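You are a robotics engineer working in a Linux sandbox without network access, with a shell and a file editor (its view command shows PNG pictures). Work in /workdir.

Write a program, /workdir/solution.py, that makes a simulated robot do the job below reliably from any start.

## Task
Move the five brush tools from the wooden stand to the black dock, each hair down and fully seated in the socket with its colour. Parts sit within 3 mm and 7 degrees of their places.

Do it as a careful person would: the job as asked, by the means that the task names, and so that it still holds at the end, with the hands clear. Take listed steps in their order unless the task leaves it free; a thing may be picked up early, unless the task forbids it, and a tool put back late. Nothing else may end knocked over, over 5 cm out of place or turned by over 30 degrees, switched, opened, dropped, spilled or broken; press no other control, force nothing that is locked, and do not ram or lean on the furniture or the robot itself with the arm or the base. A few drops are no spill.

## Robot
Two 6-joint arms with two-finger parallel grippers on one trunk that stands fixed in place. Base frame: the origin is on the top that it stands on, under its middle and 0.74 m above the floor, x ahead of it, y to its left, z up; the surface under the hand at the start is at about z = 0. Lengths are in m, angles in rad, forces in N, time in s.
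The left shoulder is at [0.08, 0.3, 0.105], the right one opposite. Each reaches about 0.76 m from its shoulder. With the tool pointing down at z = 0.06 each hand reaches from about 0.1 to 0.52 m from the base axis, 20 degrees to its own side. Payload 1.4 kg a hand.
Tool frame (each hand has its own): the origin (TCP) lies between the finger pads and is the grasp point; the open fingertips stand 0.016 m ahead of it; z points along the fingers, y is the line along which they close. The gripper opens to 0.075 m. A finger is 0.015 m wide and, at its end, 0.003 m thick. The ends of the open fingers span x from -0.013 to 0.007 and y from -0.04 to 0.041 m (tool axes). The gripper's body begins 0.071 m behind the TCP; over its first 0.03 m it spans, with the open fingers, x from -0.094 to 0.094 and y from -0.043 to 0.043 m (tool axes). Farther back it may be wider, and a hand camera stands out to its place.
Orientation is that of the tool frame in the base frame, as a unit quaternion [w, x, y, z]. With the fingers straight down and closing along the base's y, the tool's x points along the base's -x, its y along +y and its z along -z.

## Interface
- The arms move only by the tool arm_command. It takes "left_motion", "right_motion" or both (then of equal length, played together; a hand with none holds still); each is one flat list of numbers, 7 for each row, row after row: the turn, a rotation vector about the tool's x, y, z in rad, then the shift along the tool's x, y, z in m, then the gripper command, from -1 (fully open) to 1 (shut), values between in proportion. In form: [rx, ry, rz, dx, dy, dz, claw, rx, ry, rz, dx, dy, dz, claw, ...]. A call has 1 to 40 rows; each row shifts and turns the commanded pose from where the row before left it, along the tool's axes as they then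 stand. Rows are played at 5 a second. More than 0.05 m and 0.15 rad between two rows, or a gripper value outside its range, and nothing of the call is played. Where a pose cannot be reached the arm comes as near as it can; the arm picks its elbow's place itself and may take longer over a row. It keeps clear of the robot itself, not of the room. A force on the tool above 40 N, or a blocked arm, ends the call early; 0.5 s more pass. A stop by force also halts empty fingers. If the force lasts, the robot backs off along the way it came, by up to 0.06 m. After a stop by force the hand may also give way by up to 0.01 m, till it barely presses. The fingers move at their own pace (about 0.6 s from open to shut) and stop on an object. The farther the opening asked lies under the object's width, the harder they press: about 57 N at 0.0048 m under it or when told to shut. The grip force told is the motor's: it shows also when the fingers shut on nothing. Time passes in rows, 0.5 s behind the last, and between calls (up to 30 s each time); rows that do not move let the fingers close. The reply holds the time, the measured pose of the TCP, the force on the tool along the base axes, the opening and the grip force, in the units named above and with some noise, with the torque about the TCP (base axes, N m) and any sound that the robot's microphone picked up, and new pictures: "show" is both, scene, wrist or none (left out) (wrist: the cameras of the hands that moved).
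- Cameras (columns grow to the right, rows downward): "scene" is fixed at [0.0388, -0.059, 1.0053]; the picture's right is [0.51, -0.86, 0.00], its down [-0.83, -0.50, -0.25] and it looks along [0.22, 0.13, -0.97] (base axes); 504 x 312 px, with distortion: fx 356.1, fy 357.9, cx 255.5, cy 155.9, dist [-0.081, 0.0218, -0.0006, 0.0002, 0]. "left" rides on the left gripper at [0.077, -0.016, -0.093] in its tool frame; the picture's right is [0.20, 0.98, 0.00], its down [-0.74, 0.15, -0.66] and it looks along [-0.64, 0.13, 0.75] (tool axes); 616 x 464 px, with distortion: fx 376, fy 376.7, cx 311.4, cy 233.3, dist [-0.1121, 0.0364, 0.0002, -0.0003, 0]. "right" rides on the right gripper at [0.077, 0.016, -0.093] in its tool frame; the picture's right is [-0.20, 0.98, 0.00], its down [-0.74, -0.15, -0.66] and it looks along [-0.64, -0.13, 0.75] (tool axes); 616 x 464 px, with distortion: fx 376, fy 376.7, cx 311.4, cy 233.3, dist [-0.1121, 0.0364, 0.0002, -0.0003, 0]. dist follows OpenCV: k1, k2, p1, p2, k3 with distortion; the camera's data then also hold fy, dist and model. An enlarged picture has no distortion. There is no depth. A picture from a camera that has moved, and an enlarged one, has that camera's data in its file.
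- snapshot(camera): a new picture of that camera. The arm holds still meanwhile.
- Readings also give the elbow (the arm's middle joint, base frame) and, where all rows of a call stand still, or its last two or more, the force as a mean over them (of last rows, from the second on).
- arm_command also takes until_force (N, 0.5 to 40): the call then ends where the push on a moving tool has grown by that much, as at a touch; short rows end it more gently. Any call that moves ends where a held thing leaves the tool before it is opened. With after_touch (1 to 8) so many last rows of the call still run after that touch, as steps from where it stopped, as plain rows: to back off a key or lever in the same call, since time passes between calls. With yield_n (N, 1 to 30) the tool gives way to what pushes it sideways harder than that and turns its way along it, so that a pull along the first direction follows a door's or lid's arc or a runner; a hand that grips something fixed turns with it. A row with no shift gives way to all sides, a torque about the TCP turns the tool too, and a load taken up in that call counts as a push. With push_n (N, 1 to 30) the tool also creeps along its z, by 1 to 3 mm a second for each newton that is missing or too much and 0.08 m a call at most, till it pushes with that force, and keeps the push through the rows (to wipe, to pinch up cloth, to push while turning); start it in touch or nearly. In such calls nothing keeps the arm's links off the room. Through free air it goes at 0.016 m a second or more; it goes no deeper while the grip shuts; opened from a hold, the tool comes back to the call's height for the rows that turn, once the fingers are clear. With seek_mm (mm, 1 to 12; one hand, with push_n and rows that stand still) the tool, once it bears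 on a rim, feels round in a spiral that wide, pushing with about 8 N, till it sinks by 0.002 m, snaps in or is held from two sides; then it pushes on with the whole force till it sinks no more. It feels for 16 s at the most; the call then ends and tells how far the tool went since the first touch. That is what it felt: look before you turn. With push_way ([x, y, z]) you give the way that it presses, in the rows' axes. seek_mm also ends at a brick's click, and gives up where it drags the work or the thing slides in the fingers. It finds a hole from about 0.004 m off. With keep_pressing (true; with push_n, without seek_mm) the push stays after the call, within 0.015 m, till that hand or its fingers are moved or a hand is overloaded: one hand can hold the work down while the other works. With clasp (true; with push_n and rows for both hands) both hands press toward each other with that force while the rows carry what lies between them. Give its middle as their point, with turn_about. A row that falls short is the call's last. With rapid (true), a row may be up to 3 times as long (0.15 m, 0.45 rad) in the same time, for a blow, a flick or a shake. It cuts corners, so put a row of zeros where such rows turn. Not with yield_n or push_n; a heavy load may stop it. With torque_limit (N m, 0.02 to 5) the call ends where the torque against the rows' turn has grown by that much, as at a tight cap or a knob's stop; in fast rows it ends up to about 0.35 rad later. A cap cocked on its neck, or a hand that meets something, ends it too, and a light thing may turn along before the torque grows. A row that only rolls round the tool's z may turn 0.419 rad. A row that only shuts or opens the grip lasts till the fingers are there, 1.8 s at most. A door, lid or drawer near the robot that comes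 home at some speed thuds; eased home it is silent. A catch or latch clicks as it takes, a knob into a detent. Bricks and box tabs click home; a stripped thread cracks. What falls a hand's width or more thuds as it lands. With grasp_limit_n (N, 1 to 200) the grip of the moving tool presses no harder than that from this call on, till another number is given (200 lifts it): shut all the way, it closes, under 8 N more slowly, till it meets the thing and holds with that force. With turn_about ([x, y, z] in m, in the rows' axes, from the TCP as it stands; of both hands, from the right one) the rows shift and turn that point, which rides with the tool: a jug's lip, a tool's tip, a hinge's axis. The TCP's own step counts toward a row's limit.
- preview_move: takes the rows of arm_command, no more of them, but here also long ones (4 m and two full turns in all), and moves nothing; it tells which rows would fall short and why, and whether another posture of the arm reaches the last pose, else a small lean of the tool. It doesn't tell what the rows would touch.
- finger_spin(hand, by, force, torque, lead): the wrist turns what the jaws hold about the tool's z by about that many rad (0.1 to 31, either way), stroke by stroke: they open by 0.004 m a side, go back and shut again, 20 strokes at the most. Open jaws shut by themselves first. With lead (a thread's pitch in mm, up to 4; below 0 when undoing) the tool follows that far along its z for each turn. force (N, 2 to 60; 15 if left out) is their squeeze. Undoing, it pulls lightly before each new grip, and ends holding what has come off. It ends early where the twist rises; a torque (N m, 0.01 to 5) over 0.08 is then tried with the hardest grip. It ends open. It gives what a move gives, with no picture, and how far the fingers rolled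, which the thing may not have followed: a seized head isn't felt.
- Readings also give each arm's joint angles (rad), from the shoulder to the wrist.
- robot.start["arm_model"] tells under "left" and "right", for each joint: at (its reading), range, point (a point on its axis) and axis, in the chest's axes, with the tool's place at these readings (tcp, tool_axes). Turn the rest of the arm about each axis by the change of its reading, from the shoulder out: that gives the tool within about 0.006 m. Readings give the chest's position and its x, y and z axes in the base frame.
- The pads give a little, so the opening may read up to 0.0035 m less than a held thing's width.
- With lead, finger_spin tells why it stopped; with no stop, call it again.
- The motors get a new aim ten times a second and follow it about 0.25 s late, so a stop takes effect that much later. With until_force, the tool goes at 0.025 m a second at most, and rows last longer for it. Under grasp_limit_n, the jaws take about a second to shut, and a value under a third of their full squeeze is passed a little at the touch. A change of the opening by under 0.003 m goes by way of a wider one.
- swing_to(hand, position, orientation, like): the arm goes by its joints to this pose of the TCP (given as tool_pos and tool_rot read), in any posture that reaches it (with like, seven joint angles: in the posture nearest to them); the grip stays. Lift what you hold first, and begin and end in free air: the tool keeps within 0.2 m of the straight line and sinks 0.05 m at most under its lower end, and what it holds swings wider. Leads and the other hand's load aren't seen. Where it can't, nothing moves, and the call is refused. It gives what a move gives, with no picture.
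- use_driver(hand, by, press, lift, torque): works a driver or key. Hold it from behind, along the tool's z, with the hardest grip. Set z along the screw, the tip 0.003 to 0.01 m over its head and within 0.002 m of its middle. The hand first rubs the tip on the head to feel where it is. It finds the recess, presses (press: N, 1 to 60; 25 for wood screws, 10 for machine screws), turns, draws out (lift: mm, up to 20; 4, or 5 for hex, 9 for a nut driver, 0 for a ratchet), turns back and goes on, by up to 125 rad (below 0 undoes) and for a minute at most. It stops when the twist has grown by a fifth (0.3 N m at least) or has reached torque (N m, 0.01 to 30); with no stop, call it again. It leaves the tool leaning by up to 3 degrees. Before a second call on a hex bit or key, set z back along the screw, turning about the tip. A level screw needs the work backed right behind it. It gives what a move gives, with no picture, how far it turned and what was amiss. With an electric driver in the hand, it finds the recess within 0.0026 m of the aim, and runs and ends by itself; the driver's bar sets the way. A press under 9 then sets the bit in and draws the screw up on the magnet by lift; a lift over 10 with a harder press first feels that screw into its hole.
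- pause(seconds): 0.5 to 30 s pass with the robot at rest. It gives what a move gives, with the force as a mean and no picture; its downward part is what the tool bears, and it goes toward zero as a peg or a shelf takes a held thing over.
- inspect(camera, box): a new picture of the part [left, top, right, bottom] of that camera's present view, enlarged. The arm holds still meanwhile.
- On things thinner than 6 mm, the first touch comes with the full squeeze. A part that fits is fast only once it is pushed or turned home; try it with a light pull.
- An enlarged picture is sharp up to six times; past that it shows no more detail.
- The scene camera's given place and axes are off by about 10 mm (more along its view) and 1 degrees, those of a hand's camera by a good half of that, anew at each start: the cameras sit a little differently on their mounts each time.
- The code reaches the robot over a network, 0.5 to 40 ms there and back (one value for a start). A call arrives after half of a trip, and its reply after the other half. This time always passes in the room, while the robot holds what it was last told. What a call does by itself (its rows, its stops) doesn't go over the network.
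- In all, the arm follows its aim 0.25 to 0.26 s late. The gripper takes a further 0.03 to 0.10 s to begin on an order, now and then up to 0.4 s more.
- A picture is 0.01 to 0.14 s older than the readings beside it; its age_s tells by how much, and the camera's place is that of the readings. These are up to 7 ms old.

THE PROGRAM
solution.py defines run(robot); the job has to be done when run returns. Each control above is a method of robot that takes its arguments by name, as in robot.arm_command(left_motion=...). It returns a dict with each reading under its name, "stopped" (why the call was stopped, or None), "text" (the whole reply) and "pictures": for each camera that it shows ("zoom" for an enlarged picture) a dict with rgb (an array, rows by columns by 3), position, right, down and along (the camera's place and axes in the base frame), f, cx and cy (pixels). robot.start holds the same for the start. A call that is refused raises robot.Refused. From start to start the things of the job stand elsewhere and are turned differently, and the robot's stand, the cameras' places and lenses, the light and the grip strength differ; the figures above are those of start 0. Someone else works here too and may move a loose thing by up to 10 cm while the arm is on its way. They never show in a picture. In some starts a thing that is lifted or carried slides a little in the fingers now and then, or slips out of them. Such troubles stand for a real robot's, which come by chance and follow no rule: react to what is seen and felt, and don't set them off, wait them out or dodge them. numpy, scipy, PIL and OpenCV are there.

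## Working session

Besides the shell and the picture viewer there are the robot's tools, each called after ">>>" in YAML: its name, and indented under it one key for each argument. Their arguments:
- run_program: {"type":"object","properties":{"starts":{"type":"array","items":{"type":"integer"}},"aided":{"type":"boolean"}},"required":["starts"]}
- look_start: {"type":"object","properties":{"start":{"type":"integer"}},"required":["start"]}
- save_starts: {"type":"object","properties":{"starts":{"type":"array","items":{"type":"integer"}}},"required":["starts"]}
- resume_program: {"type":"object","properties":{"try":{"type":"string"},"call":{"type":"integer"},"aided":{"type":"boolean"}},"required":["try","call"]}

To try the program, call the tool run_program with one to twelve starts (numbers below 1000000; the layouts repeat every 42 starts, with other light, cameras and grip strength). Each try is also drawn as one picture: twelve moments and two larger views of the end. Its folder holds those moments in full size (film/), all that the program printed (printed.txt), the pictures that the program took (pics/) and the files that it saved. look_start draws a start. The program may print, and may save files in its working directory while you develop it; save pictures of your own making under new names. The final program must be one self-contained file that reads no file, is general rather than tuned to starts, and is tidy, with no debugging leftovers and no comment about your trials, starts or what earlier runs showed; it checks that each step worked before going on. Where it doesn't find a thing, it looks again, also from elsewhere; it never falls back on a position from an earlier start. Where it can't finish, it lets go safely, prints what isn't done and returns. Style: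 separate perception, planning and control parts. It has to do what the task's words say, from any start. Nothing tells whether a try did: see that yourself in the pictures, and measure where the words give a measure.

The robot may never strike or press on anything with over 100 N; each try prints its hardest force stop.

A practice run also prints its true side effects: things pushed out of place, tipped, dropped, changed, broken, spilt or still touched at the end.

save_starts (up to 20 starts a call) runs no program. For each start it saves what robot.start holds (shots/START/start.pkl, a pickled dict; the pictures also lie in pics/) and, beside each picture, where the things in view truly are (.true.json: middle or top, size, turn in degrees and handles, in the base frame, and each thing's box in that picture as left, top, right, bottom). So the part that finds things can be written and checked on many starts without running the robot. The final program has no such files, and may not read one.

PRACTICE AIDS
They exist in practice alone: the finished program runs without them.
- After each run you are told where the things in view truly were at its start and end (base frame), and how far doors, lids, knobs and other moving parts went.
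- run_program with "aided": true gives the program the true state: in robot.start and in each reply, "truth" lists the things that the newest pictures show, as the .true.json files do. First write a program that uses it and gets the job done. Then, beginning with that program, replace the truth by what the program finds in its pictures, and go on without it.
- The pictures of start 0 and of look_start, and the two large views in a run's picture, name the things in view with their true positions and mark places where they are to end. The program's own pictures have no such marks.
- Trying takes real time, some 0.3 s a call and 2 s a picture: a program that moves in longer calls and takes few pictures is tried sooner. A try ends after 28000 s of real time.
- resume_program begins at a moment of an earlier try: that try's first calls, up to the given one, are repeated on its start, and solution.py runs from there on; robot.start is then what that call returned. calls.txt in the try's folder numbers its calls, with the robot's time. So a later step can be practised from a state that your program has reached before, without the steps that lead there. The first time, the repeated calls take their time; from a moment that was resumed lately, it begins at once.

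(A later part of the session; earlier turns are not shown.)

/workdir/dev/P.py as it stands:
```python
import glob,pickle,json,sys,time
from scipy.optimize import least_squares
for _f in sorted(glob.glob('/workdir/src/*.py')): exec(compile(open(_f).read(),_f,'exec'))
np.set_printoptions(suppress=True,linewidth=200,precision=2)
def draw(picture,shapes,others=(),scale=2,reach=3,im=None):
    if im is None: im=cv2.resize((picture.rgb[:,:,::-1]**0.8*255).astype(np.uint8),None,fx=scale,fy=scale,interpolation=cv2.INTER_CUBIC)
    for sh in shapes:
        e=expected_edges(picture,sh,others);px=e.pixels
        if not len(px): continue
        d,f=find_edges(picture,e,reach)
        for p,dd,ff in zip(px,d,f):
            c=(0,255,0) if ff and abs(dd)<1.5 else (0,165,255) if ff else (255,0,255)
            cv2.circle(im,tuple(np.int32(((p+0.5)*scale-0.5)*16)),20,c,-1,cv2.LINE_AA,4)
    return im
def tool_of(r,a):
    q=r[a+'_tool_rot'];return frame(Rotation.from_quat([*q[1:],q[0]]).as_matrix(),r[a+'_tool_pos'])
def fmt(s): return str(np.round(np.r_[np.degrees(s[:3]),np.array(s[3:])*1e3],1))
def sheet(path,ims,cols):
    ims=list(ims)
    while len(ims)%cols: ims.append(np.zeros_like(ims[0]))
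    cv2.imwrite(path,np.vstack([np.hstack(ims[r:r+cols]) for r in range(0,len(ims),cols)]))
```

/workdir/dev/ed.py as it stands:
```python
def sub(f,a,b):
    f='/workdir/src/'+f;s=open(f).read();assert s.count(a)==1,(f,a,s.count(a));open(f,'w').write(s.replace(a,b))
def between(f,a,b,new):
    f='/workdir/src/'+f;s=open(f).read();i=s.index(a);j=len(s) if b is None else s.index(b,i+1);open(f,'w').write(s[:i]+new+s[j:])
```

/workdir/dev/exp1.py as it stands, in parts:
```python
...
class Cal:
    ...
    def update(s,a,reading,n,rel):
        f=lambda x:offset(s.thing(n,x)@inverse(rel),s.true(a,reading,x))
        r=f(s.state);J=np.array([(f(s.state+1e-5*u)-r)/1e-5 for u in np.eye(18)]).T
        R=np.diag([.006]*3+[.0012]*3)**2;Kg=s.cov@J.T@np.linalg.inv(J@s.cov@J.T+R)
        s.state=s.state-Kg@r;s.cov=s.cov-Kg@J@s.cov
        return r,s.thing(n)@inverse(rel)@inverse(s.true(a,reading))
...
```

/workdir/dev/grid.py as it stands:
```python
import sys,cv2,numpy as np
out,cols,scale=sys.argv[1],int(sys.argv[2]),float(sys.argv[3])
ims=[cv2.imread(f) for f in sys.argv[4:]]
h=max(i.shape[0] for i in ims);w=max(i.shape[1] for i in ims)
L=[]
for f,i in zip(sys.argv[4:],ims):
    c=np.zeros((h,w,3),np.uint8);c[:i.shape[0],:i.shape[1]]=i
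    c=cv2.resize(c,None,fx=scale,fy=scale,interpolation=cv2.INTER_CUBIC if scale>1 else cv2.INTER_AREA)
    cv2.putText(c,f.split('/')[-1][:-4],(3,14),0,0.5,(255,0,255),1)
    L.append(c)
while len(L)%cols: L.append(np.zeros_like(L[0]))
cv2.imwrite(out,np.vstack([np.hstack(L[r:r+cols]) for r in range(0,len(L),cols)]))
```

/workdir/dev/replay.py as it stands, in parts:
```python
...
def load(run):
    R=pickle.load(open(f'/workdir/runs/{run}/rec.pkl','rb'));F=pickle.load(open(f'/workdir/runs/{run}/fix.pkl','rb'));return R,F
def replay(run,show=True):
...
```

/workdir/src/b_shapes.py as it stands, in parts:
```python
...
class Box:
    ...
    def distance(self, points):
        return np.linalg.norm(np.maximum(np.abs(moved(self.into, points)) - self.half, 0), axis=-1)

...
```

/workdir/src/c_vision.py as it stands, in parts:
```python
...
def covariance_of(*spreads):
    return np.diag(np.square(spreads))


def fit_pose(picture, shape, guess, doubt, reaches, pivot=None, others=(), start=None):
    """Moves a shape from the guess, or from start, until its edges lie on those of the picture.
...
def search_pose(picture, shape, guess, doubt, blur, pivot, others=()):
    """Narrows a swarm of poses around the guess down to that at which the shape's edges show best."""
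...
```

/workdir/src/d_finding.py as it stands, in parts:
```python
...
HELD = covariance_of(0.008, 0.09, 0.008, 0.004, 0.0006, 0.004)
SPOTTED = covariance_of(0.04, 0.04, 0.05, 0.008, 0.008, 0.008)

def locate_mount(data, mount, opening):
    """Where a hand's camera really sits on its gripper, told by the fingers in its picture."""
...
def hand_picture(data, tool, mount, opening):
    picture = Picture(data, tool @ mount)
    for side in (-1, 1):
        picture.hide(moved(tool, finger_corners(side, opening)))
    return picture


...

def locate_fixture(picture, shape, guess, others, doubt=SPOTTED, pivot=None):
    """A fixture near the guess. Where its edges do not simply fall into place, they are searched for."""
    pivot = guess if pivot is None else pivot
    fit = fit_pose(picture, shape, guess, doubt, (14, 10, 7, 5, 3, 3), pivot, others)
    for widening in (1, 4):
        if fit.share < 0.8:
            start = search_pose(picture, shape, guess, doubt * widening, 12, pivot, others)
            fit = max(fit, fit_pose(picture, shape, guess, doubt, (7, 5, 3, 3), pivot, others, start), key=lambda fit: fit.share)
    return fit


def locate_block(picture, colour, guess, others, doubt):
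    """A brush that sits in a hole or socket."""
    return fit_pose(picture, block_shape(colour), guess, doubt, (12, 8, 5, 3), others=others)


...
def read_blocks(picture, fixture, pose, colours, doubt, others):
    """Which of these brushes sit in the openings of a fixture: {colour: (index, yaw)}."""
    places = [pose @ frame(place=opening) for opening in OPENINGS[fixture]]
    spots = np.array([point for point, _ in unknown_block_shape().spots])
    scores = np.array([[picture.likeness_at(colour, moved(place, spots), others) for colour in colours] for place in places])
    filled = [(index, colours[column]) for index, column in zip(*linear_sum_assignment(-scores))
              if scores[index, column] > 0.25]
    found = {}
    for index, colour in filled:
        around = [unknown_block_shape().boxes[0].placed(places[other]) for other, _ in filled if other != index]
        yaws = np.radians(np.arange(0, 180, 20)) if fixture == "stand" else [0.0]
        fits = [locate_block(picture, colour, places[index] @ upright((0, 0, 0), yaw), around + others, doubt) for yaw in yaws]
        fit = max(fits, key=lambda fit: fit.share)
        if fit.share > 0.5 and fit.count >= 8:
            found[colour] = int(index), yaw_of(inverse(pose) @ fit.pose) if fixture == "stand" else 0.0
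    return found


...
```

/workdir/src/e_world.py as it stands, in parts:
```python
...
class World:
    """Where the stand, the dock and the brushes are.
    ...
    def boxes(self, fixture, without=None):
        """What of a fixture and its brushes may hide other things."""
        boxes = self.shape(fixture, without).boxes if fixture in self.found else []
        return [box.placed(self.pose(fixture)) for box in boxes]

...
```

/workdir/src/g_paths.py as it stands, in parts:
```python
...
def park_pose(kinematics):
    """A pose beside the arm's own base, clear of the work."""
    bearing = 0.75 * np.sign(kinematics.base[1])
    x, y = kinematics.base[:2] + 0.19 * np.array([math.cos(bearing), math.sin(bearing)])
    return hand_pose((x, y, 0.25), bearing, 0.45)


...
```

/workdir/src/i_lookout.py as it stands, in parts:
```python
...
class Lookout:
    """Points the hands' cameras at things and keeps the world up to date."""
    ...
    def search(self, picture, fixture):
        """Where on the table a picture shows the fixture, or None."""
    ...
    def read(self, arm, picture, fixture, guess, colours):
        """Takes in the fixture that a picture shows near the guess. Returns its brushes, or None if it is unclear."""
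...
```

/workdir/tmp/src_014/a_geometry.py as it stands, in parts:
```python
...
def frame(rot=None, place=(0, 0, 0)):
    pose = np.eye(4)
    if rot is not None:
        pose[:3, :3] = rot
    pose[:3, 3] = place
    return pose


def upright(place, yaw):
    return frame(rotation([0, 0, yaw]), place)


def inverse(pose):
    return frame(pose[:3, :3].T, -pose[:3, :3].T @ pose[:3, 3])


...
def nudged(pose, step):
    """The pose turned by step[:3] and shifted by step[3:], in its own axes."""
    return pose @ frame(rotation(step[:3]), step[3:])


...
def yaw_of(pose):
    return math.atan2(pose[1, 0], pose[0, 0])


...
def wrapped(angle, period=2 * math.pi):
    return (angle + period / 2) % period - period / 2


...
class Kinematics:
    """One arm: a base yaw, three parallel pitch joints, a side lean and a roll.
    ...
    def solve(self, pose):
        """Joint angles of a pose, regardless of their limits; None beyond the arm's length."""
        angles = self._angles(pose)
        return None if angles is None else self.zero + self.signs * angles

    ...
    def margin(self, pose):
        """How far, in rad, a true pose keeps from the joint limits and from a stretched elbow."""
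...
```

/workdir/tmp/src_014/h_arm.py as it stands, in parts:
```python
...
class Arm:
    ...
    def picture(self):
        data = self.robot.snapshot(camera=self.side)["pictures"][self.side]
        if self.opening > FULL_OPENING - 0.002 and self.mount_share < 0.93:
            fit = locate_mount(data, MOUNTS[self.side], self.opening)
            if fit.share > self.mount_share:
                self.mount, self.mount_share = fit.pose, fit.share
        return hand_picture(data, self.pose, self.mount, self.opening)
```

>>> run_program:
  starts: [1,7,14,8,9,10,11,12]
  aided: true

```text
start 1: the program ran to its end; ended at 195 s after 128 calls; force stops 0; side effects: none; picture: runs/015_start1/film.png
truly, at the start (base frame, m): yellow brush tool middle [0.28, 0.104, 0.071], turned -45.0 degrees; blue brush tool middle [0.235, -0.018, 0.071], turned -130.0 degrees; red brush tool middle [0.292, 0.03, 0.071], turned 0.0 degrees; white brush tool middle [0.223, 0.056, 0.071], turned -100.0 degrees; green brush tool middle [0.305, -0.044, 0.071], turned -20.0 degrees; leaflet middle [0.553, -0.2, 0.133], turned -86.0 degrees; drying stand middle [0.261, 0.024, 0.041], turned -80.0 degrees
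truly, at the end (base frame, m): yellow brush tool middle [0.275, -0.232, 0.071], turned -90.0 degrees; blue brush tool middle [0.275, -0.348, 0.071], turned 90.0 degrees; red brush tool middle [0.275, -0.174, 0.071], turned 90.0 degrees; white brush tool middle [0.275, -0.406, 0.071], turned 90.0 degrees; green brush tool middle [0.275, -0.29, 0.071], turned -90.0 degrees; leaflet middle [0.553, -0.2, 0.133], turned -86.0 degrees
/src/h_arm.py", line 48, in aim
    raise Setback("a pose is out of reach")
P.Setback: a pose is out of reach

real 164 s setbacks 1

start 7: the program ran to its end; ended at 285 s after 150 calls; force stops 0; side effects: none; picture: runs/015_start7/film.png
truly, at the start (base frame, m): yellow brush tool middle [0.285, 0.142, 0.071], turned -29.0 degrees; blue brush tool middle [0.276, 0.012, 0.071], turned -114.0 degrees; red brush tool middle [0.318, 0.074, 0.071], turned 16.0 degrees; white brush tool middle [0.244, 0.08, 0.071], turned -84.0 degrees; green brush tool middle [0.35, 0.006, 0.071], turned -4.0 degrees; leaflet middle [0.539, -0.247, 0.133], turned -99.0 degrees; drying stand middle [0.289, 0.06, 0.041], turned -64.0 degrees
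truly, at the end (base frame, m): yellow brush tool middle [0.325, -0.232, 0.071], turned -90.0 degrees; blue brush tool middle [0.325, -0.348, 0.071], turned 90.0 degrees; red brush tool middle [0.325, -0.174, 0.071], turned 90.0 degrees; white brush tool middle [0.325, -0.406, 0.071], turned 90.0 degrees; green brush tool middle [0.325, -0.29, 0.071], turned -90.0 degrees; leaflet middle [0.539, -0.247, 0.133], turned -99.0 degrees; drying stand middle [0.289, 0.06, 0.041], turned -64.0 degrees
Trying again: the stand is not where it was
All five brushes are seated in their sockets.
real 233 s setbacks 1

start 14: the program ran to its end; ended at 234 s after 152 calls; force stops 0; side effects: none; picture: runs/015_start14/film.png
truly, at the start (base frame, m): yellow brush tool middle [0.363, 0.249, 0.071], turned -77.0 degrees; blue brush tool middle [0.261, 0.169, 0.071], turned -162.0 degrees; red brush tool middle [0.335, 0.18, 0.071], turned -32.0 degrees; white brush tool middle [0.289, 0.238, 0.071], turned -132.0 degrees; green brush tool middle [0.307, 0.11, 0.071], turned -52.0 degrees; drying stand middle [0.305, 0.192, 0.041], turned -112.0 degrees; leaflet middle [0.573, -0.062, 0.133], turned -80.0 degrees
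truly, at the end (base frame, m): yellow brush tool middle [0.325, -0.132, 0.071], turned -90.0 degrees; blue brush tool middle [0.325, -0.248, 0.071], turned 90.0 degrees; red brush tool middle [0.325, -0.074, 0.071], turned -90.0 degrees; white brush tool middle [0.325, -0.306, 0.071], turned 91.0 degrees; green brush tool middle [0.325, -0.19, 0.071], turned -91.0 degrees; drying stand middle [0.305, 0.192, 0.041], turned -112.0 degrees
All five brushes are seated in their sockets.
real 197 s setbacks 0

start 8: the program ran to its end; ended at 226 s after 130 calls; force stops 0; side effects: none; picture: runs/015_start8/film.png
truly, at the start (base frame, m): yellow brush tool middle [0.272, 0.069, 0.071], turned -92.0 degrees; blue brush tool middle [0.153, 0.018, 0.071], turned -177.0 degrees; red brush tool middle [0.227, 0.009, 0.071], turned -47.0 degrees; white brush tool middle [0.198, 0.078, 0.071], turned -147.0 degrees; green brush tool middle [0.182, -0.051, 0.071], turned -67.0 degrees; leaflet middle [0.542, -0.001, 0.133], turned -92.0 degrees; drying stand middle [0.201, 0.029, 0.041], turned -127.0 degrees
truly, at the end (base frame, m): yellow brush tool middle [0.325, -0.132, 0.071], turned -90.0 degrees; blue brush tool middle [0.325, -0.248, 0.071], turned -89.0 degrees; red brush tool middle [0.325, -0.074, 0.071], turned -90.0 degrees; white brush tool middle [0.325, -0.306, 0.071], turned 90.0 degrees; green brush tool middle [0.325, -0.19, 0.071], turned -89.0 degrees
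Trying again: the dock is not where it was
All five brushes are seated in their sockets.
real 186 s setbacks 1

start 9: the program ran to its end; ended at 263 s after 141 calls; force stops 0; side effects: none; picture: runs/015_start9/film.png
truly, at the start (base frame, m): yellow brush tool middle [0.369, 0.14, 0.071], turned -75.0 degrees; blue brush tool middle [0.27, 0.057, 0.071], turned -160.0 degrees; red brush tool middle [0.343, 0.07, 0.071], turned -30.0 degrees; white brush tool middle [0.296, 0.127, 0.071], turned -130.0 degrees; green brush tool middle [0.317, 0.0, 0.071], turned -50.0 degrees; leaflet middle [0.565, -0.203, 0.133], turned -86.0 degrees; drying stand middle [0.313, 0.081, 0.041], turned -110.0 degrees
truly, at the end (base frame, m): yellow brush tool middle [0.325, -0.232, 0.071], turned -90.0 degrees; blue brush tool middle [0.325, -0.348, 0.071], turned 91.0 degrees; red brush tool middle [0.325, -0.174, 0.071], turned -90.0 degrees; white brush tool middle [0.325, -0.406, 0.071], turned 90.0 degrees; green brush tool middle [0.325, -0.29, 0.071], turned 90.0 degrees; drying stand middle [0.313, 0.081, 0.041], turned -110.0 degrees; leaflet middle [0.565, -0.203, 0.133], turned -86.0 degrees
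Trying again: the stand is not where it was
Trying again: the stand is not where it was
All five brushes are seated in their sockets.
real 211 s setbacks 2

start 10: the program ran to its end; ended at 281 s after 167 calls; force stops 0; side effects: none; picture: runs/015_start10/film.png
truly, at the start (base frame, m): yellow brush tool middle [0.423, 0.251, 0.071], turned -54.0 degrees; blue brush tool middle [0.362, 0.137, 0.071], turned -139.0 degrees; red brush tool middle [0.425, 0.176, 0.071], turned -9.0 degrees; white brush tool middle [0.36, 0.212, 0.071], turned -109.0 degrees; green brush tool middle [0.427, 0.101, 0.071], turned -29.0 degrees; drying stand middle [0.393, 0.176, 0.041], turned -89.0 degrees; leaflet middle [0.623, -0.108, 0.133], turned -89.0 degrees
truly, at the end (base frame, m): yellow brush tool middle [0.325, -0.132, 0.071], turned -91.0 degrees; blue brush tool middle [0.325, -0.248, 0.071], turned -89.0 degrees; red brush tool middle [0.325, -0.074, 0.071], turned -90.0 degrees; white brush tool middle [0.325, -0.306, 0.071], turned -90.0 degrees; green brush tool middle [0.325, -0.19, 0.071], turned -91.0 degrees; drying stand middle [0.393, 0.176, 0.041], turned -89.0 degrees
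Trying again: a pose is out of reach
All five brushes are seated in their sockets.
real 226 s setbacks 1

start 11: the program ran to its end; ended at 41 s after 14 calls; force stops 0; side effects: none; picture: runs/015_start11/film.png
truly, at the start (base frame, m): yellow brush tool middle [0.273, 0.201, 0.071], turned -45.0 degrees; blue brush tool middle [0.23, 0.079, 0.071], turned -130.0 degrees; red brush tool middle [0.286, 0.128, 0.071], turned 0.0 degrees; white brush tool middle [0.216, 0.153, 0.071], turned -100.0 degrees; green brush tool middle [0.3, 0.054, 0.071], turned -20.0 degrees; leaflet middle [0.584, -0.23, 0.133], turned -89.0 degrees; drying stand middle [0.255, 0.122, 0.041], turned -80.0 degrees
truly, at the end (base frame, m): yellow brush tool middle [0.273, 0.201, 0.071], turned -45.0 degrees; blue brush tool middle [0.23, 0.079, 0.071], turned -130.0 degrees; red brush tool middle [0.286, 0.128, 0.071], turned 0.0 degrees; white brush tool middle [0.216, 0.153, 0.071], turned -100.0 degrees; green brush tool middle [0.3, 0.054, 0.071], turned -20.0 degrees; drying stand middle [0.255, 0.122, 0.041], turned -80.0 degrees; leaflet middle [0.584, -0.23, 0.133], turned -89.0 degrees
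Trying again: a pose is out of reach
Trying again: a pose is out of reach
Trying again: a pose is out of reach
Trying again: a pose is out of reach
Trying again: a pose is out of reach
Trying again: a pose is out of reach
Trying again: a pose is out of reach
Trying again: a pose is out of reach
Trying again: a pose is out of reach
Trying again: a pose is out of reach
Trying again: a pose is out of reach
Trying again: a pose is out of reach
Trying again: a pose is out of reach
Trying again: a pose is out of reach
Trying again: a pose is out of reach
Trying again: a pose is out of reach
Trying again: a pose is out of reach
Trying again: a pose is out of reach
Trying again: a pose is out of reach
Trying again: a pose is out of reach
Trying again: a pose is out of reach
Trying again: a pose is out of reach
Trying again: a pose is out of reach
Trying again: a pose is out of reach
Trying again: a pose is out of reach
Trying again: a pose is out of reach
Trying again: a pose is out of reach
Trying again: a pose is out of reach
Trying again: a pose is out of reach
Trying again: a pose is out of reach
Trying again: a pose is out of reach
Trying again: a pose is out of reach
Trying again: a pose is out of reach
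Trying again: a pose is out of reach
Trying again: a pose is out of reach
Trying again: a pose is out of reach
Trying again: a pose is out of reach
Trying again: a pose is out of reach
Trying again: a pose is out of reach
Trying again: a pose is out of reach
/src/h_arm.py", line 48, in aim
    raise Setback("a pose is out of reach")
P.Setback: a pose is out of reach

real 87 s setbacks 41

start 12: the program ran to its end; ended at 243 s after 156 calls; force stops 0; side effects: none; picture: runs/015_start12/film.png
truly, at the start (base frame, m): yellow brush tool middle [0.414, 0.203, 0.071], turned -62.0 degrees; blue brush tool middle [0.336, 0.099, 0.071], turned -147.0 degrees; red brush tool middle [0.404, 0.129, 0.071], turned -17.0 degrees; white brush tool middle [0.345, 0.174, 0.071], turned -117.0 degrees; green brush tool middle [0.395, 0.054, 0.071], turned -37.0 degrees; drying stand middle [0.373, 0.133, 0.041], turned -97.0 degrees; leaflet middle [0.633, -0.021, 0.133], turned -69.0 degrees
truly, at the end (base frame, m): yellow brush tool middle [0.325, -0.132, 0.071], turned -91.0 degrees; blue brush tool middle [0.325, -0.248, 0.071], turned -90.0 degrees; red brush tool middle [0.325, -0.074, 0.071], turned -90.0 degrees; white brush tool middle [0.325, -0.306, 0.071], turned 91.0 degrees; green brush tool middle [0.325, -0.19, 0.071], turned -89.0 degrees; drying stand middle [0.373, 0.133, 0.041], turned -97.0 degrees
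All five brushes are seated in their sockets.
real 204 s setbacks 0
```

```bash
cd /workdir; for s in 1 7 8 9 10; do echo "== $s"; grep -n -B7 -m2 "SETBACK" runs/015_start$s/dbg.txt | cut -c1-165; done; echo == 11; sed -n 1,50p runs/015_start11/dbg.txt | cut -c1-165 | tail -32
```

```text
== 1
274-[128 195]   table 0.52 [0.271, -0.299] -93
275-[128 195]   fixture 0.95 359 [-0.5 -0.8  1.2 -2.7  1.5 -1.5]
276-[128 195]   blocks {'red': (0, 0), 'yellow': (1, 0), 'green': (2, 0), 'blue': (3, 0), 'white': (4, 0)}
277-[128 195]   fixture 0.95 359 [-0. -0.  0. -0.  0. -0.]
278-[128 195]   blocks {'red': (0, 0), 'yellow': (1, 0), 'green': (2, 0), 'blue': (3, 0), 'white': (4, 0)}
279-[128 195]   fixture 0.95 359 [-0. -0. -0. -0.  0. -0.]
280-[128 195] MOVE None
281:[128 195] SETBACK in aim : a pose is out of reach
== 7
54-[19 63]     play r 2 z 0.1614 lag [-0.2 -0.1 -0.1 -1.8  1.9 -1.2] [-0.4, -2.1, -1.7] 0.048 
55-[20 65]     play r 1 z 0.1280 lag [-0.2  0.4 -0.1 -2.9  1.  -0.9] [1.0, 0.8, 0.5] 0.048 {'until_force': 15.0}
56-[21 65]     play r 1 z 0.1282 lag [-0.1  0.5 -0.2 -2.5  1.1 -1.4] [1.4, 2.8, 1.5] 0.048 
57-[21 65]   settled [-0.5  0.4 -0.8] 0.3
58-[21 65] SIGHT_BLOCK yellow
59-[21 65] SIGHT stand
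60-[22 65]   fixture 0.60 130 [ 0.2  0.2 -0.1  1.   0.1  0.1]
61:[22 65] SETBACK in sight : the stand is not where it was
== 8
248-[116 186]     play r 5 z 0.1022 lag [ 0.   0.  -0.1 -0.5  0.1  1.4] [1.2, 0.5, 7.9] 0.027 {'until_force': 15.0}
249-[117 187]     play r 1 z 0.1025 lag [ 0.2  0.  -0.   0.   0.3  0.4] [-0.3, -0.8, 2.1] 0.027 
250-[118 188]     play r 3 z 0.1025 lag [ 0.1 -0.  -0.1  0.   0.3  0.4] [0.5, 0.0, -0.1] 0.0391 
251-[119 190]     play r 4 z 0.1349 lag [-0.  -0.   0.   0.   0.3  1. ] [-1.3, -0.7, -0.9] 0.0391 
252-[119 190] SIGHT_BLOCK blue
253-[119 190] SIGHT dock
254-[120 190]   fixture 0.61 210 [-0.2 -0.1  0.2 -0.8 -0.7  0.6]
255:[120 190] SETBACK in sight : the dock is not where it was
== 9
29-[10 24]   fixture 1.00 332 [-0.  0.  0.  0. -0.  0.]
30-[10 24] MOVE ('white', 'right', 0, 25, 'dock', 4)
31-[10 24] PICK white
32-[11 32]     play r 32 z 0.1634 lag [-0.  -0.1  0.3  1.7 -0.8 -0.7] [-0.3, -1.9, -2.4] 0.04 
33-[11 32] SIGHT_BLOCK white
34-[11 32] SIGHT stand
35-[12 32]   fixture 0.61 182 [  0.5   3.   -4.6  -5.4 -11.9   7.3]
36:[12 32] SETBACK in sight : the stand is not where it was
--
48-[15 44] MOVE ('yellow', 'right', 0, 40, 'dock', 1)
49-[16 52]     play l 24 z 0.2486 lag [ 0.   0.3 -0.4 -0.9 -0.3 -1.4] [-0.9, -0.4, -0.2] 0.0751 
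50-[16 52] PICK yellow
51-[17 58]     play r 32 z 0.1652 lag [ 0.1 -0.2 -0.1 -0.   2.4  1.2] [1.9, 0.8, 1.5] 0.04 
52-[17 58] SIGHT_BLOCK yellow
53-[17 58] SIGHT stand
54-[18 58]   fixture 0.47 113 [ 0.4  0.4 -0.8  0.6 -5.9  9.8]
55:[18 58] SETBACK in sight : the stand is not where it was
== 10
51-[21 43]     play l 7 z 0.1791 lag [-0.  -0.1  0.2 -0.2 -0.6  0.4] [-1.6, 0.5, -1.6] 0.0273 
52-[21 43] PLACE
53-[21 43] THREAD
54-[22 47]     play l 14 z 0.1802 lag [ 0.   0.3 -0.1 -0.6  0.7 -2.5] [1.7, -1.8, 1.1] 0.0273 
55-[22 47] SIGHT dock
56-[23 47]   held [-0.7  0.  -0.5  1.2  0.6 -0.1] lean 0.4 [([0.317, -0.066, 0.143], 1)]
57-[23 47]   fixture 0.97 144 [-0.1 -0.7 -0.   9.8  6.9  6.1]
58:[23 47] SETBACK in aim : a pose is out of reach
== 11
[8 22]   blocks {'yellow': (0, 36), 'red': (1, 80), 'green': (2, 60), 'white': (3, 160), 'blue': (4, 134)}
[8 22]   fixture 0.86 333 [ 0.2 -0.1  0.  -0.   0.  -0.1]
[8 22]   blocks {'yellow': (0, 36), 'red': (1, 80), 'green': (2, 60), 'white': (3, 160), 'blue': (4, 127)}
[8 22]   fixture 0.86 334 [-0.1  0.   0.   0.   0.  -0. ]
[8 22] SURVEY dock
[8 22] LOOK_AT right 0
[10 33]     play l 46 z 0.2507 lag [-0.4  0.4  0.4 -0.7 -0.2  0.6] [-0.4, -0.1, -0.2] 0.0751 
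[11 38]     play r 22 z 0.3276 lag [ 0.  -0.  -0.3 -0.1  0.3  0.1] [0.2, 0.1, -0.1] 0.0751 
[12 38]   mount 0.74 [ 0.5  0.1  0.2 -0.2 -1.1 -0.8]
[12 38]   table 0.77 [0.262, -0.233] -90
[12 38] LOOK_AT right 0
[13 41]     play r 8 z 0.2643 lag [-0.1 -0.2  0.1 -1.2  0.1  0.7] [0.0, -0.2, 0.3] 0.0751 
[14 41]   mount 0.82 [ 0.4  0.2  0.2 -0.3 -1.1 -0.8]
[14 41]   table 0.87 [0.271, -0.23] -90
[14 41]   fixture 1.00 334 [-1.6  2.5 -0.4  3.3  2.  -2.3]
[14 41]   labels ['red', 'yellow', 'green', 'blue', 'white']
[14 41]   blocks {}
[14 41]   fixture 1.00 334 [-0.1  0.   0.   0.   0.  -0. ]
[14 41]   blocks {}
[14 41]   fixture 1.00 334 [-0. -0. -0. -0.  0. -0.]
[14 41] MOVE ('green', 'right', 1, 20, 'dock', 2)
[14 41] PICK green
[14 41] SETBACK in aim : a pose is out of reach
[14 41] WITHDRAW
[14 41] MOVE ('green', 'right', 0, 30, 'dock', 2)
[14 41] PICK green
[14 41] SETBACK in aim : a pose is out of reach
[14 41] WITHDRAW
[14 41] MOVE ('blue', 'right', 1, 20, 'dock', 3)
[14 41] PICK blue
[14 41] SETBACK in aim : a pose is out of reach
[14 41] WITHDRAW
```

```bash
cd /workdir; tail -22 runs/015_start1/dbg.txt | grep -A1 "File" | cut -c1-140|tail -12;  tail -22 runs/015_start11/dbg.txt | grep -A1 "File" | cut -c1-140|tail -8; head -18 runs/015_start11/dbg.txt | cut -c1-140; python3 - <<'E'
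import sys;sys.path.insert(0,'dev')
from P import *
for run,n in (('015_start11',13),('015_start1',127)):
    R=pickle.load(open(f'runs/{run}/rec.pkl','rb'));st=R[0][2]
    for a in MOUNTS:
        K=Kinematics(st['arm_model'][a],np.array(st['chest position']));r=R[n][2]
        print(run,a,r[a+'_joint angles'],K.solve(tool_of(r,a)),K.margin(tool_of(r,a)),K.solve(park_pose(K)))
print(K.low,K.high)
E
python3 dev/grid.py tmp/g.png 2 1.2 runs/015_start7/o022.jpg runs/015_start8/o120.jpg runs/015_start9/o012.jpg runs/015_start9/o018.jpg
```

```text
--
  File "/workdir/dev/dbg.py", line 21, in g
    try: r=f(*a,**k)
--
  File "/workdir/src/h_arm.py", line 74, in follow
    commands += by_joints(self.kinematics, commands[-1], self.aim(pose))
--
  File "/workdir/dev/dbg.py", line 21, in g
    try: r=f(*a,**k)
--
  File "/workdir/src/h_arm.py", line 48, in aim
    raise Setback("a pose is out of reach")
  File "/workdir/src/h_arm.py", line 74, in follow
    commands += by_joints(self.kinematics, commands[-1], self.aim(pose))
--
  File "/workdir/dev/dbg.py", line 21, in g
    try: r=f(*a,**k)
--
  File "/workdir/src/h_arm.py", line 48, in aim
    raise Setback("a pose is out of reach")
[0 0] SURVEY stand
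[0 0] LOOK_AT left 0
[1 3]     play r 12 z 0.2497 lag [ 0.2  0.   0.1 -0.5 -0.9 -0.3] [0.0, 0.4, -1.4] 0.0751 
[2 8]     play l 20 z 0.3302 lag [-0.1  0.1 -0.1  0.  -0.7  2.8] [0.8, 0.3, 0.7] 0.0751 
[3 8]   mount 0.99 [ 0.1  0.  -0.5  3.2 -1.8 -0.2]
[3 8]   table 0.53 [0.25, 0.115] -76
[3 8] LOOK_AT left 0
[4 10]     play l 8 z 0.2060 lag [-0.2 -0.1  0.5 -0.8 -0.3  1.5] [-0.5, 0.1, 0.2] 0.0751 
[5 10]   table 0.55 [0.256, 0.124] -78
[5 10]   fixture 0.96 171 [-0.3 -0.8 -1.   2.3 -1.   5. ]
[5 10]   blocks {'yellow': (0, 36), 'red': (1, 80), 'green': (2, 60), 'white': (3, 158), 'blue': (4, 127)}
[5 10]   fixture 0.84 320 [-0.1 -0.   0.   0.   0.   0. ]
[5 10]   blocks {'yellow': (0, 37), 'red': (1, 80), 'green': (2, 60), 'blue': (4, 129)}
[5 10]   fixture 0.86 310 [-0.  0. -0.  0.  0. -0.]
[5 10] LOOK_AT left 1
[7 22]     play l 48 z 0.2166 lag [ 0.2 -0.4 -0.4 -0.5 -0.6  0.1] [0.3, -0.9, 0.7] 0.0751 
[8 22]   table 0.81 [0.25, 0.118] -77
[8 22]   fixture 0.83 179 [-0.6 -1.5 -1.8  1.9  1.6  3.5]
015_start11 left [-0.742, -0.405, 0.0, 1.625, 1.461, 1.573, 0.026] [-0.74 -0.4   1.62  1.46  1.57  0.03] 0.07349651001575008 [-0.75 -0.41  1.64  1.46  1.57  0.  ]
015_start11 right [-0.314, -1.232, 0.0, 2.215, 1.276, 1.011, 1.81] [ 2.71 -0.84  2.24  2.56  2.22 -1.42] -1.0287060438705355 [-0.75 -0.41  1.64  1.46  1.57  0.  ]
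015_start1 left [-0.752, -0.405, 0.0, 1.637, 1.461, 1.574, -0.009] [-0.75 -0.41  1.64  1.46  1.57 -0.01] 0.07568947070856047 [-0.75 -0.41  1.64  1.46  1.57 -0.  ]
015_start1 right [0.405, -1.127, 0.0, 2.129, 1.433, 2.073, -1.642] [ 0.27 -1.14  2.14  1.39  1.98 -1.75] 0.14478727421981863 [-0.75 -0.41  1.64  1.46  1.57 -0.  ]
[-2.58 -1.54  0.03 -1.54  0.03 -2.06] [3.02 2.06 3.05 1.54 3.11 2.06]
```

View /workdir/tmp/g.png

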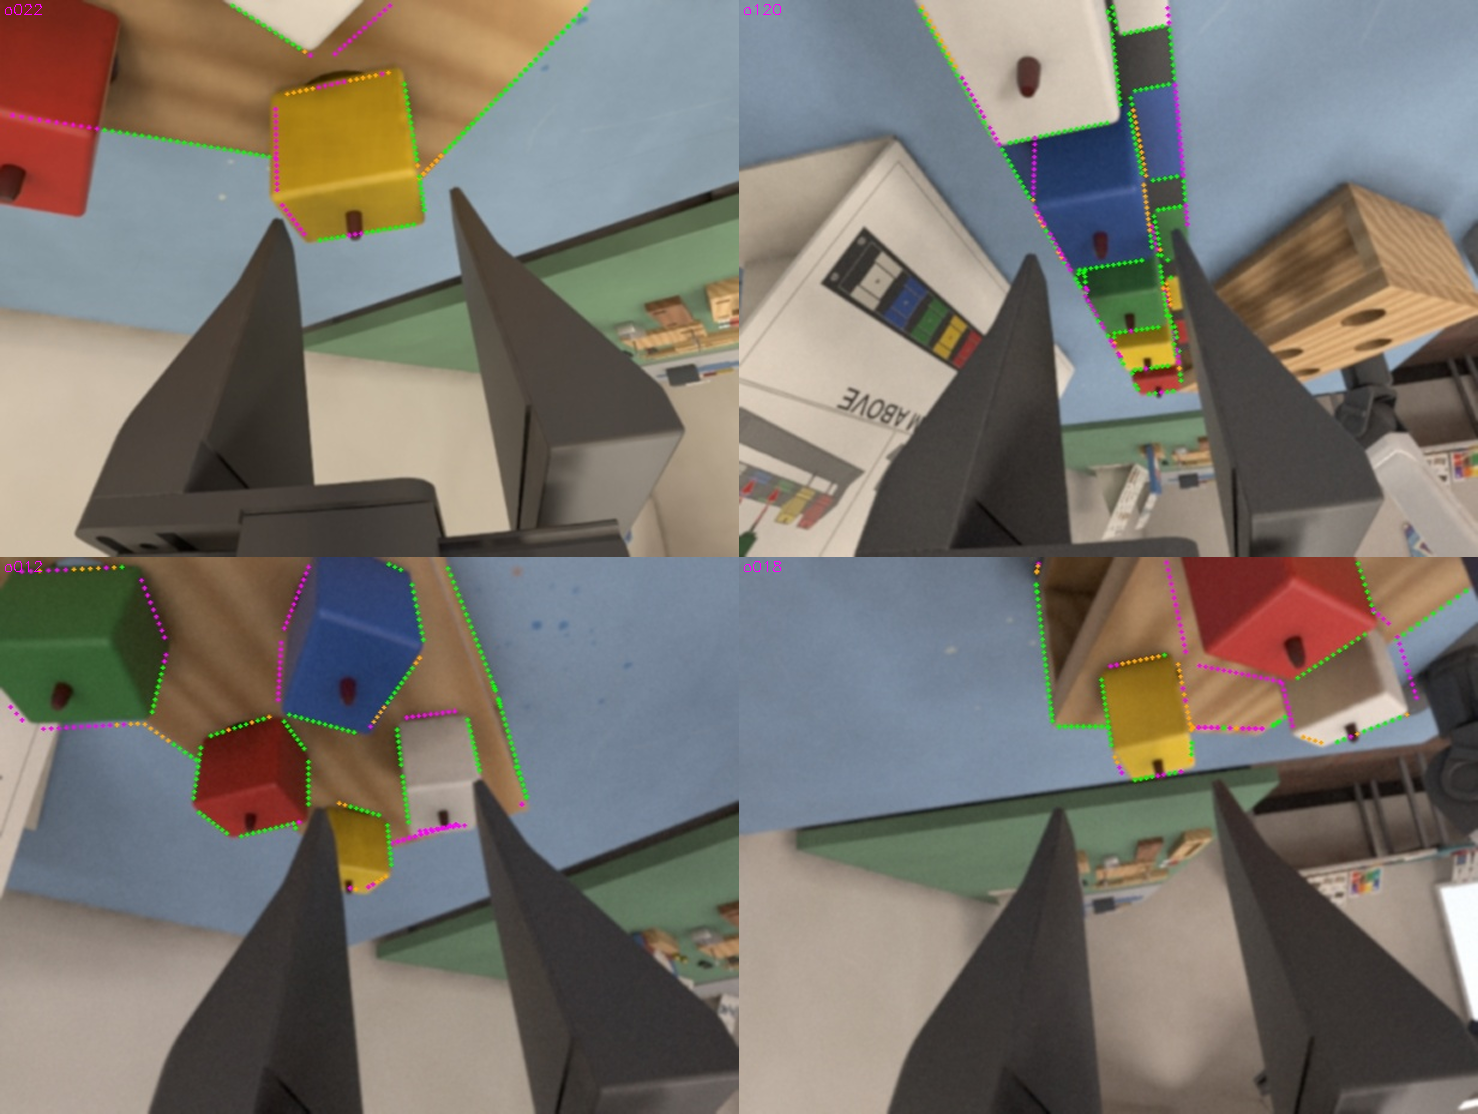

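```bash
cd /workdir; for s in 1 7 8 9 10 11 12 14; do echo "== $s"; grep -E "blocks \{'yellow': \(0|blocks.*\(., [1-9]" runs/015_start$s/dbg.txt | cut -c1-150 | awk 'NR%2==0'; done; ls runs/015_start7/o0[01]* runs/015_start9/o0[012]*| tr '\n' ' '
```

```text
== 1
[5 12]   blocks {'yellow': (0, 36), 'red': (1, 80), 'green': (2, 59), 'white': (3, 160), 'blue': (4, 131)}
== 7
[9 32]   blocks {'yellow': (0, 38)}
[11 39]   blocks {'yellow': (0, 36), 'white': (3, 159), 'blue': (4, 55)}
[27 84]   blocks {'yellow': (0, 36), 'red': (1, 79), 'green': (2, 59), 'white': (3, 160), 'blue': (4, 129)}
== 8
[5 10]   blocks {'yellow': (0, 36), 'red': (1, 80), 'green': (2, 60), 'white': (3, 160), 'blue': (4, 128)}
== 9
[5 10]   blocks {'yellow': (0, 28), 'red': (1, 81), 'green': (2, 60), 'white': (3, 160), 'blue': (4, 126)}
[15 44]   blocks {'yellow': (0, 27), 'red': (1, 81), 'green': (2, 60), 'white': (3, 160), 'blue': (4, 133)}
[21 72]   blocks {'yellow': (0, 37), 'red': (1, 81), 'green': (2, 60), 'white': (3, 160), 'blue': (4, 126)}
== 10
[5 10]   blocks {'yellow': (0, 26), 'red': (1, 81), 'green': (2, 61), 'white': (3, 160), 'blue': (4, 126)}
== 11
[5 10]   blocks {'yellow': (0, 37), 'red': (1, 80), 'green': (2, 60), 'blue': (4, 129)}
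[8 22]   blocks {'yellow': (0, 36), 'red': (1, 80), 'green': (2, 60), 'white': (3, 160), 'blue': (4, 127)}
== 12
[5 10]   blocks {'yellow': (0, 27), 'red': (1, 81), 'green': (2, 60), 'white': (3, 160), 'blue': (4, 134)}
== 14
[5 10]   blocks {'yellow': (0, 36), 'red': (1, 80), 'green': (2, 60), 'white': (3, 160), 'blue': (4, 127)}
runs/015_start7/o006.jpg runs/015_start7/o009.jpg runs/015_start7/o011.jpg runs/015_start7/o016.jpg runs/015_start7/o018.jpg runs/015_start9/o005.jpg runs/015_start9/o010.jpg runs/015_start9/o012.jpg runs/015_start9/o015.jpg runs/015_start9/o018.jpg runs/015_start9/o021.jpg runs/015_start9/o024.jpg runs/015_start9/o027.jpg 
```

```bash
cd /workdir; grep -v "    play" runs/015_start7/dbg.txt | head -30 | cut -c1-130;  python3 dev/grid.py tmp/g.png 3 0.9 runs/015_start7/o0{06,09,11}.jpg runs/015_start9/o0{05,15,21}.jpg
```

```text
[0 0] SURVEY stand
[0 0] LOOK_AT left 0
[3 8]   mount 0.94 [-0.2 -0.1 -0.5 -1.3  2.6  1.2]
[3 8]   table 0.56 [0.262, 0.07] -64
[3 8] LOOK_AT left 0
[6 19]   table 0.29 [0.304, 0.112] -56
[6 19]   fixture 0.23 24 [-0.2  0.   0.1  2.9 -1.  -0.2]
[6 19]   blocks {}
[6 19]   fixture 0.21 29 [-0.   0.  -0.4  0.5  1.   0.4]
[6 19]   blocks {}
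[6 19]   fixture 0.21 36 [ 0.1  0.1 -0.4 -1.   1.   0.3]
[6 19] LOOK_AT left 1
[9 32]   table 0.67 [0.283, 0.058] -64
[9 32]   fixture 0.46 62 [ 0.  -0.2 -0.3  2.6  1.2 -0. ]
[9 32]   blocks {'yellow': (0, 39), 'white': (3, 161), 'blue': (4, 42)}
[9 32]   fixture 0.50 113 [-0.4 -1.   0.1  0.2 -0.2 -4.7]
[9 32]   blocks {'yellow': (0, 38)}
[9 32]   fixture 0.61 96 [-0.6  0.2 -0.1  0.8 -0.3 -3.1]
[9 32] LOOK_AT left 2
[11 39]   table 0.46 [0.274, 0.073] -64
[11 39]   fixture 0.55 97 [ 0.6  1.3 -0.3  1.6  2.9 -3.7]
[11 39]   blocks {'yellow': (0, 42), 'white': (3, 159)}
[11 39]   fixture 0.70 170 [-2.4  0.3 -0.4  0.2  5.8 -6.2]
[11 39]   blocks {'yellow': (0, 36), 'white': (3, 159), 'blue': (4, 55)}
[11 39]   fixture 0.81 230 [-1.2  1.6 -0.1  0.2  0.6 -3.9]
[11 39] SURVEY dock
[11 39] LOOK_AT right 0
[14 50]   mount 0.86 [-0.3  0.2  0.   1.1  5.1  4.2]
[14 50]   table 0.76 [0.334, -0.281] -90
[14 50] LOOK_AT right 0
```

View /workdir/tmp/g.png

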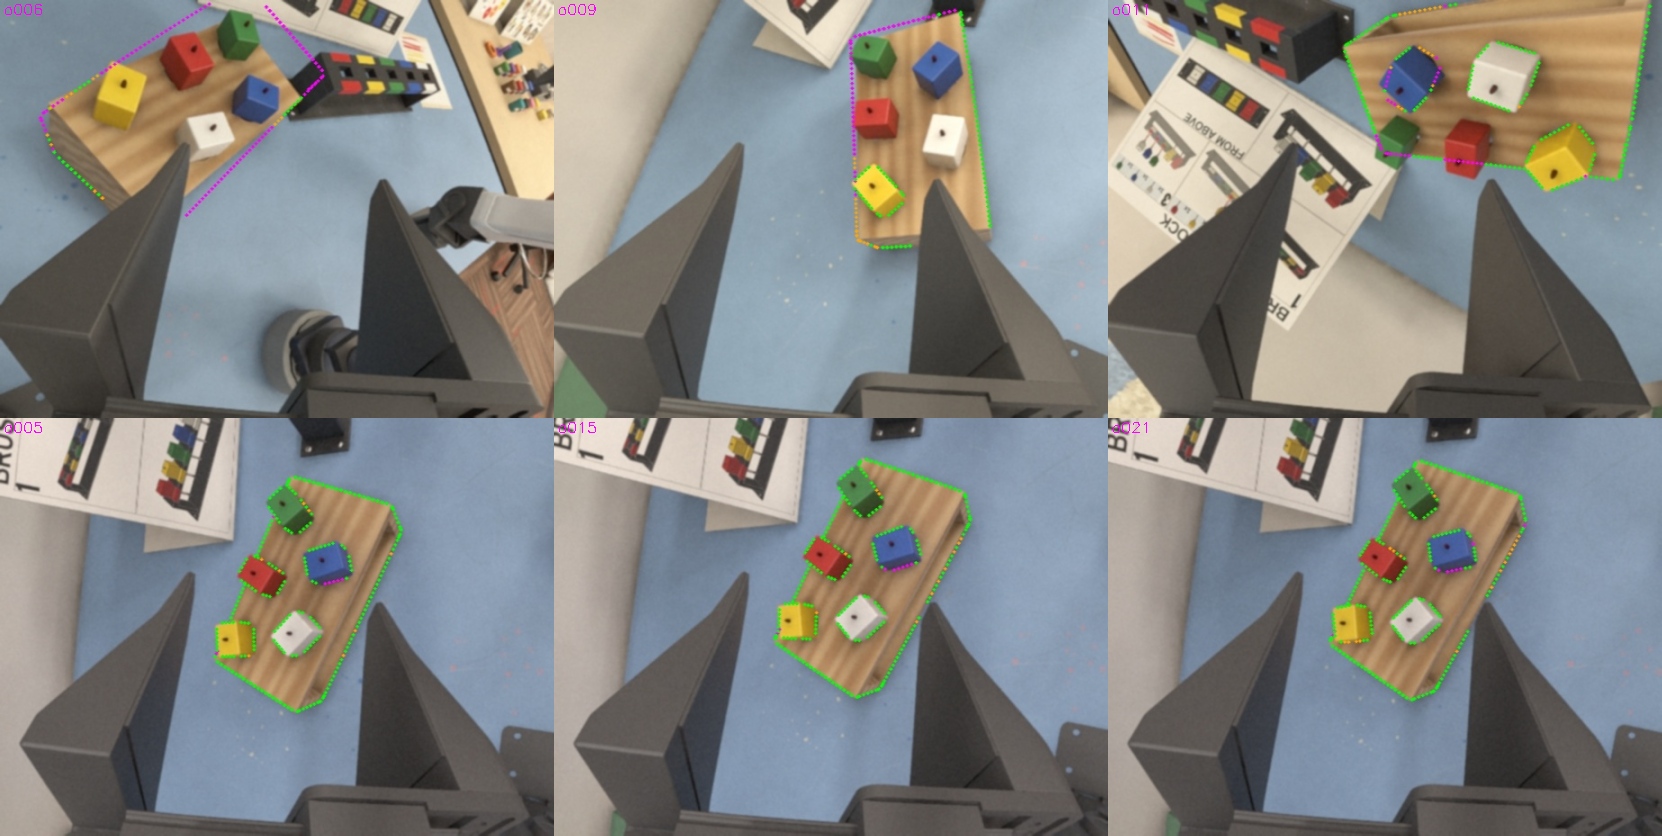

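```bash
cd /workdir/dev; cat > mkset.py <<'E'
"""Collects survey pictures with their fitted camera pose relative to the fixture."""
from P import *
import replay
S=[]
for d in sorted(glob.glob('/workdir/runs/015*'))+['/workdir/runs/014_start4']:
    run=d.split('/')[-1];R,F=replay.load(run);calls={};rep=R[0][2];M={a:(MOUNTS[a],0) for a in MOUNTS}
    for f in F: calls.setdefault(f[0],[]).append(f)
    for n,(name,k,r) in enumerate(R):
        if name!='snapshot': rep=r;continue
        a=k['camera'];data=r['pictures'][a];op=rep[a+'_opening']
        if op>0.073 and M[a][1]<0.93:
            f=locate_mount(data,MOUNTS[a],op)
            if f.share>M[a][1]: M[a]=f.pose,f.share
        if len(calls.get(n,[]))>1 and op>0.07 and n<30:
            _,cam,hid,shape,guess,others,fit=calls[n][-1];fx='stand' if shape.boxes[0].surface=='wood' else 'dock'
            S.append(dict(run=run,n=n,side=a,data=data,mount=M[a][0],op=op,tool=tool_of(rep,a),fx=fx,seen=inverse(cam)@fit[0],share=fit[1]))
pickle.dump(S,open('/workdir/tmp/surv.pkl','wb'));print(len(S))
E
python3 mkset.py
cat > t12.py <<'E'
from P import *
from multiprocessing import Pool
S=pickle.load(open('/workdir/tmp/surv.pkl','rb'));YAW=dict(zip(['yellow','red','green','white','blue'],[35,80,60,160,130]))
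class A: load=None
def one(job):
    k,seed=job;s=S[k];rng=np.random.default_rng(seed);tool=s['tool'];t0=time.time()
    if seed and s['share']>0.83:
        f=tool@s['mount']@s['seen'];tool=upright((*f[:2,3],TOP),yaw_of(f))@inverse(s['seen'])@inverse(s['mount'])
        tool=nudged(tool,np.r_[rng.normal(size=3)*0.045,rng.normal(size=3)*0.008])
    elif seed: return None
    p=hand_picture(s['data'],tool,s['mount'],s['op']);w=World({});L=Lookout({},w);out={}
    L.take_in=lambda arm,p,fx,fit:out.update(fit=fit)
    g=L.search(p,s['fx']);b=None if g is None else L.read(A,p,s['fx'],g,list(COLOURS))
    err=[] if not b else [abs(np.degrees(wrapped(b[c][1]-np.radians(YAW[c]),math.pi))) for c in b]
    ok=b is not None and len(b)==(5 if s['fx']=='stand' else 0)
    return s['run'],s['n'],seed,s['fx'],g is not None,ok,round(out['fit'].share,2) if out else 0,len(err),np.round(err).tolist(),round(time.time()-t0,1)
if __name__=='__main__':
    R=[r for r in Pool(2).map(one,[(k,seed) for k in range(len(S)) for seed in range(int(sys.argv[1]))]) if r]
    for r in R:
        if not r[5] or max(r[8]+[0])>12: print(*r)
    e=[x for r in R for x in r[8]];print(len(R),'ok',sum(r[5] for r in R),'yaw err',np.percentile(e,[50,90,97,100]),'t',np.mean([r[-1] for r in R]))
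E
time python3 t12.py 4
```

```text
24
015_start1 5 3 stand True False 0 0 [] 2.4
015_start10 5 2 stand True False 0 0 [] 2.5
015_start11 5 2 stand True False 0 0 [] 2.2
015_start11 5 3 stand True False 0.89 2 [2.0, 0.0] 2.3
015_start11 8 2 stand True False 0 0 [] 2.2
015_start11 8 3 stand True False 0.73 1 [0.0] 2.3
015_start12 5 2 stand True False 0 0 [] 2.3
015_start12 5 3 stand True False 0.65 4 [5.0, 1.0, 0.0, 85.0] 2.3
015_start14 5 2 stand True False 0 0 [] 2.7
015_start7 6 0 stand True False 0 0 [] 2.3
015_start7 9 0 stand True False 0 0 [] 2.5
015_start7 11 0 stand True False 0.76 3 [1.0, 1.0, 75.0] 2.6
015_start7 27 2 stand True False 0 0 [] 2.1
015_start7 27 3 stand True False 0 0 [] 2.6
015_start8 5 2 stand True False 0 0 [] 2.5
015_start9 5 2 stand True False 0 0 [] 2.7
015_start9 15 2 stand True False 0 0 [] 2.7
015_start9 21 2 stand True False 0 0 [] 2.7
014_start4 5 2 stand True False 0 0 [] 2.5
014_start4 5 3 stand True False 0.94 3 [4.0, 1.0, 1.0] 1.9
87 ok 67 yaw err [ 1.    4.    7.99 85.  ] t 0.9540229885057473
real	0m47.318s
user	1m21.206s
sys	0m2.455s
```

```bash
cd /workdir/dev; python3 - <<'E'
from ed import *
between('d_finding.py','def locate_fixture','def locate_block','''def locate_fixture(picture, shape, guess, others, doubt=None, pivot=None):
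    """A fixture near the guess. Where its edges do not simply fall into place, they are searched for.

    Without a doubt given, the guess is one from this picture, which tells least about the distance.
    """
    if doubt is None:
        doubt, pivot = SPOTTED, frame(Rotation.align_vectors([guess[:3, 3] - picture.eye], [(0, 0, 1)])[0].as_matrix(), guess[:3, 3])
    fit = fit_pose(picture, shape, guess, doubt, (14, 10, 7, 5, 3, 3), pivot, others)
    for widening, blur in ((1, 14), (0.3, 7), (3, 20), (0.3, 9)):
        if fit.share < 0.85:
            start = search_pose(picture, shape, guess if widening >= 1 else fit.pose, doubt * widening, blur, pivot, others)
            fit = max(fit, fit_pose(picture, shape, guess, doubt, (7, 5, 3, 3), pivot, others, start), key=lambda fit: fit.share)
    return fit


''')
sub('d_finding.py','SPOTTED = covariance_of(0.04, 0.04, 0.05, 0.008, 0.008, 0.008)','SPOTTED = covariance_of(0.06, 0.06, 0.06, 0.008, 0.008, 0.025)')
sub('d_finding.py','''        fit = max(fits, key=lambda fit: fit.share)
''','''        fit = locate_block(picture, colour, max(fits, key=lambda fit: fit.share).pose, around + others, doubt)
''')
E
time python3 t12.py 6
```

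```text
015_start1 5 3 stand True False 0.91 4 [6.0, 0.0, 0.0, 0.0] 2.8
015_start12 5 3 stand True True 0.79 5 [1.0, 0.0, 0.0, 0.0, 88.0] 4.8
015_start7 6 0 stand True False 0 0 [] 4.6
129 ok 127 yaw err [ 0.  1.  4. 88.] t 0.8984496124031008
real	1m4.561s
user	1m53.769s
sys	0m2.618s
```

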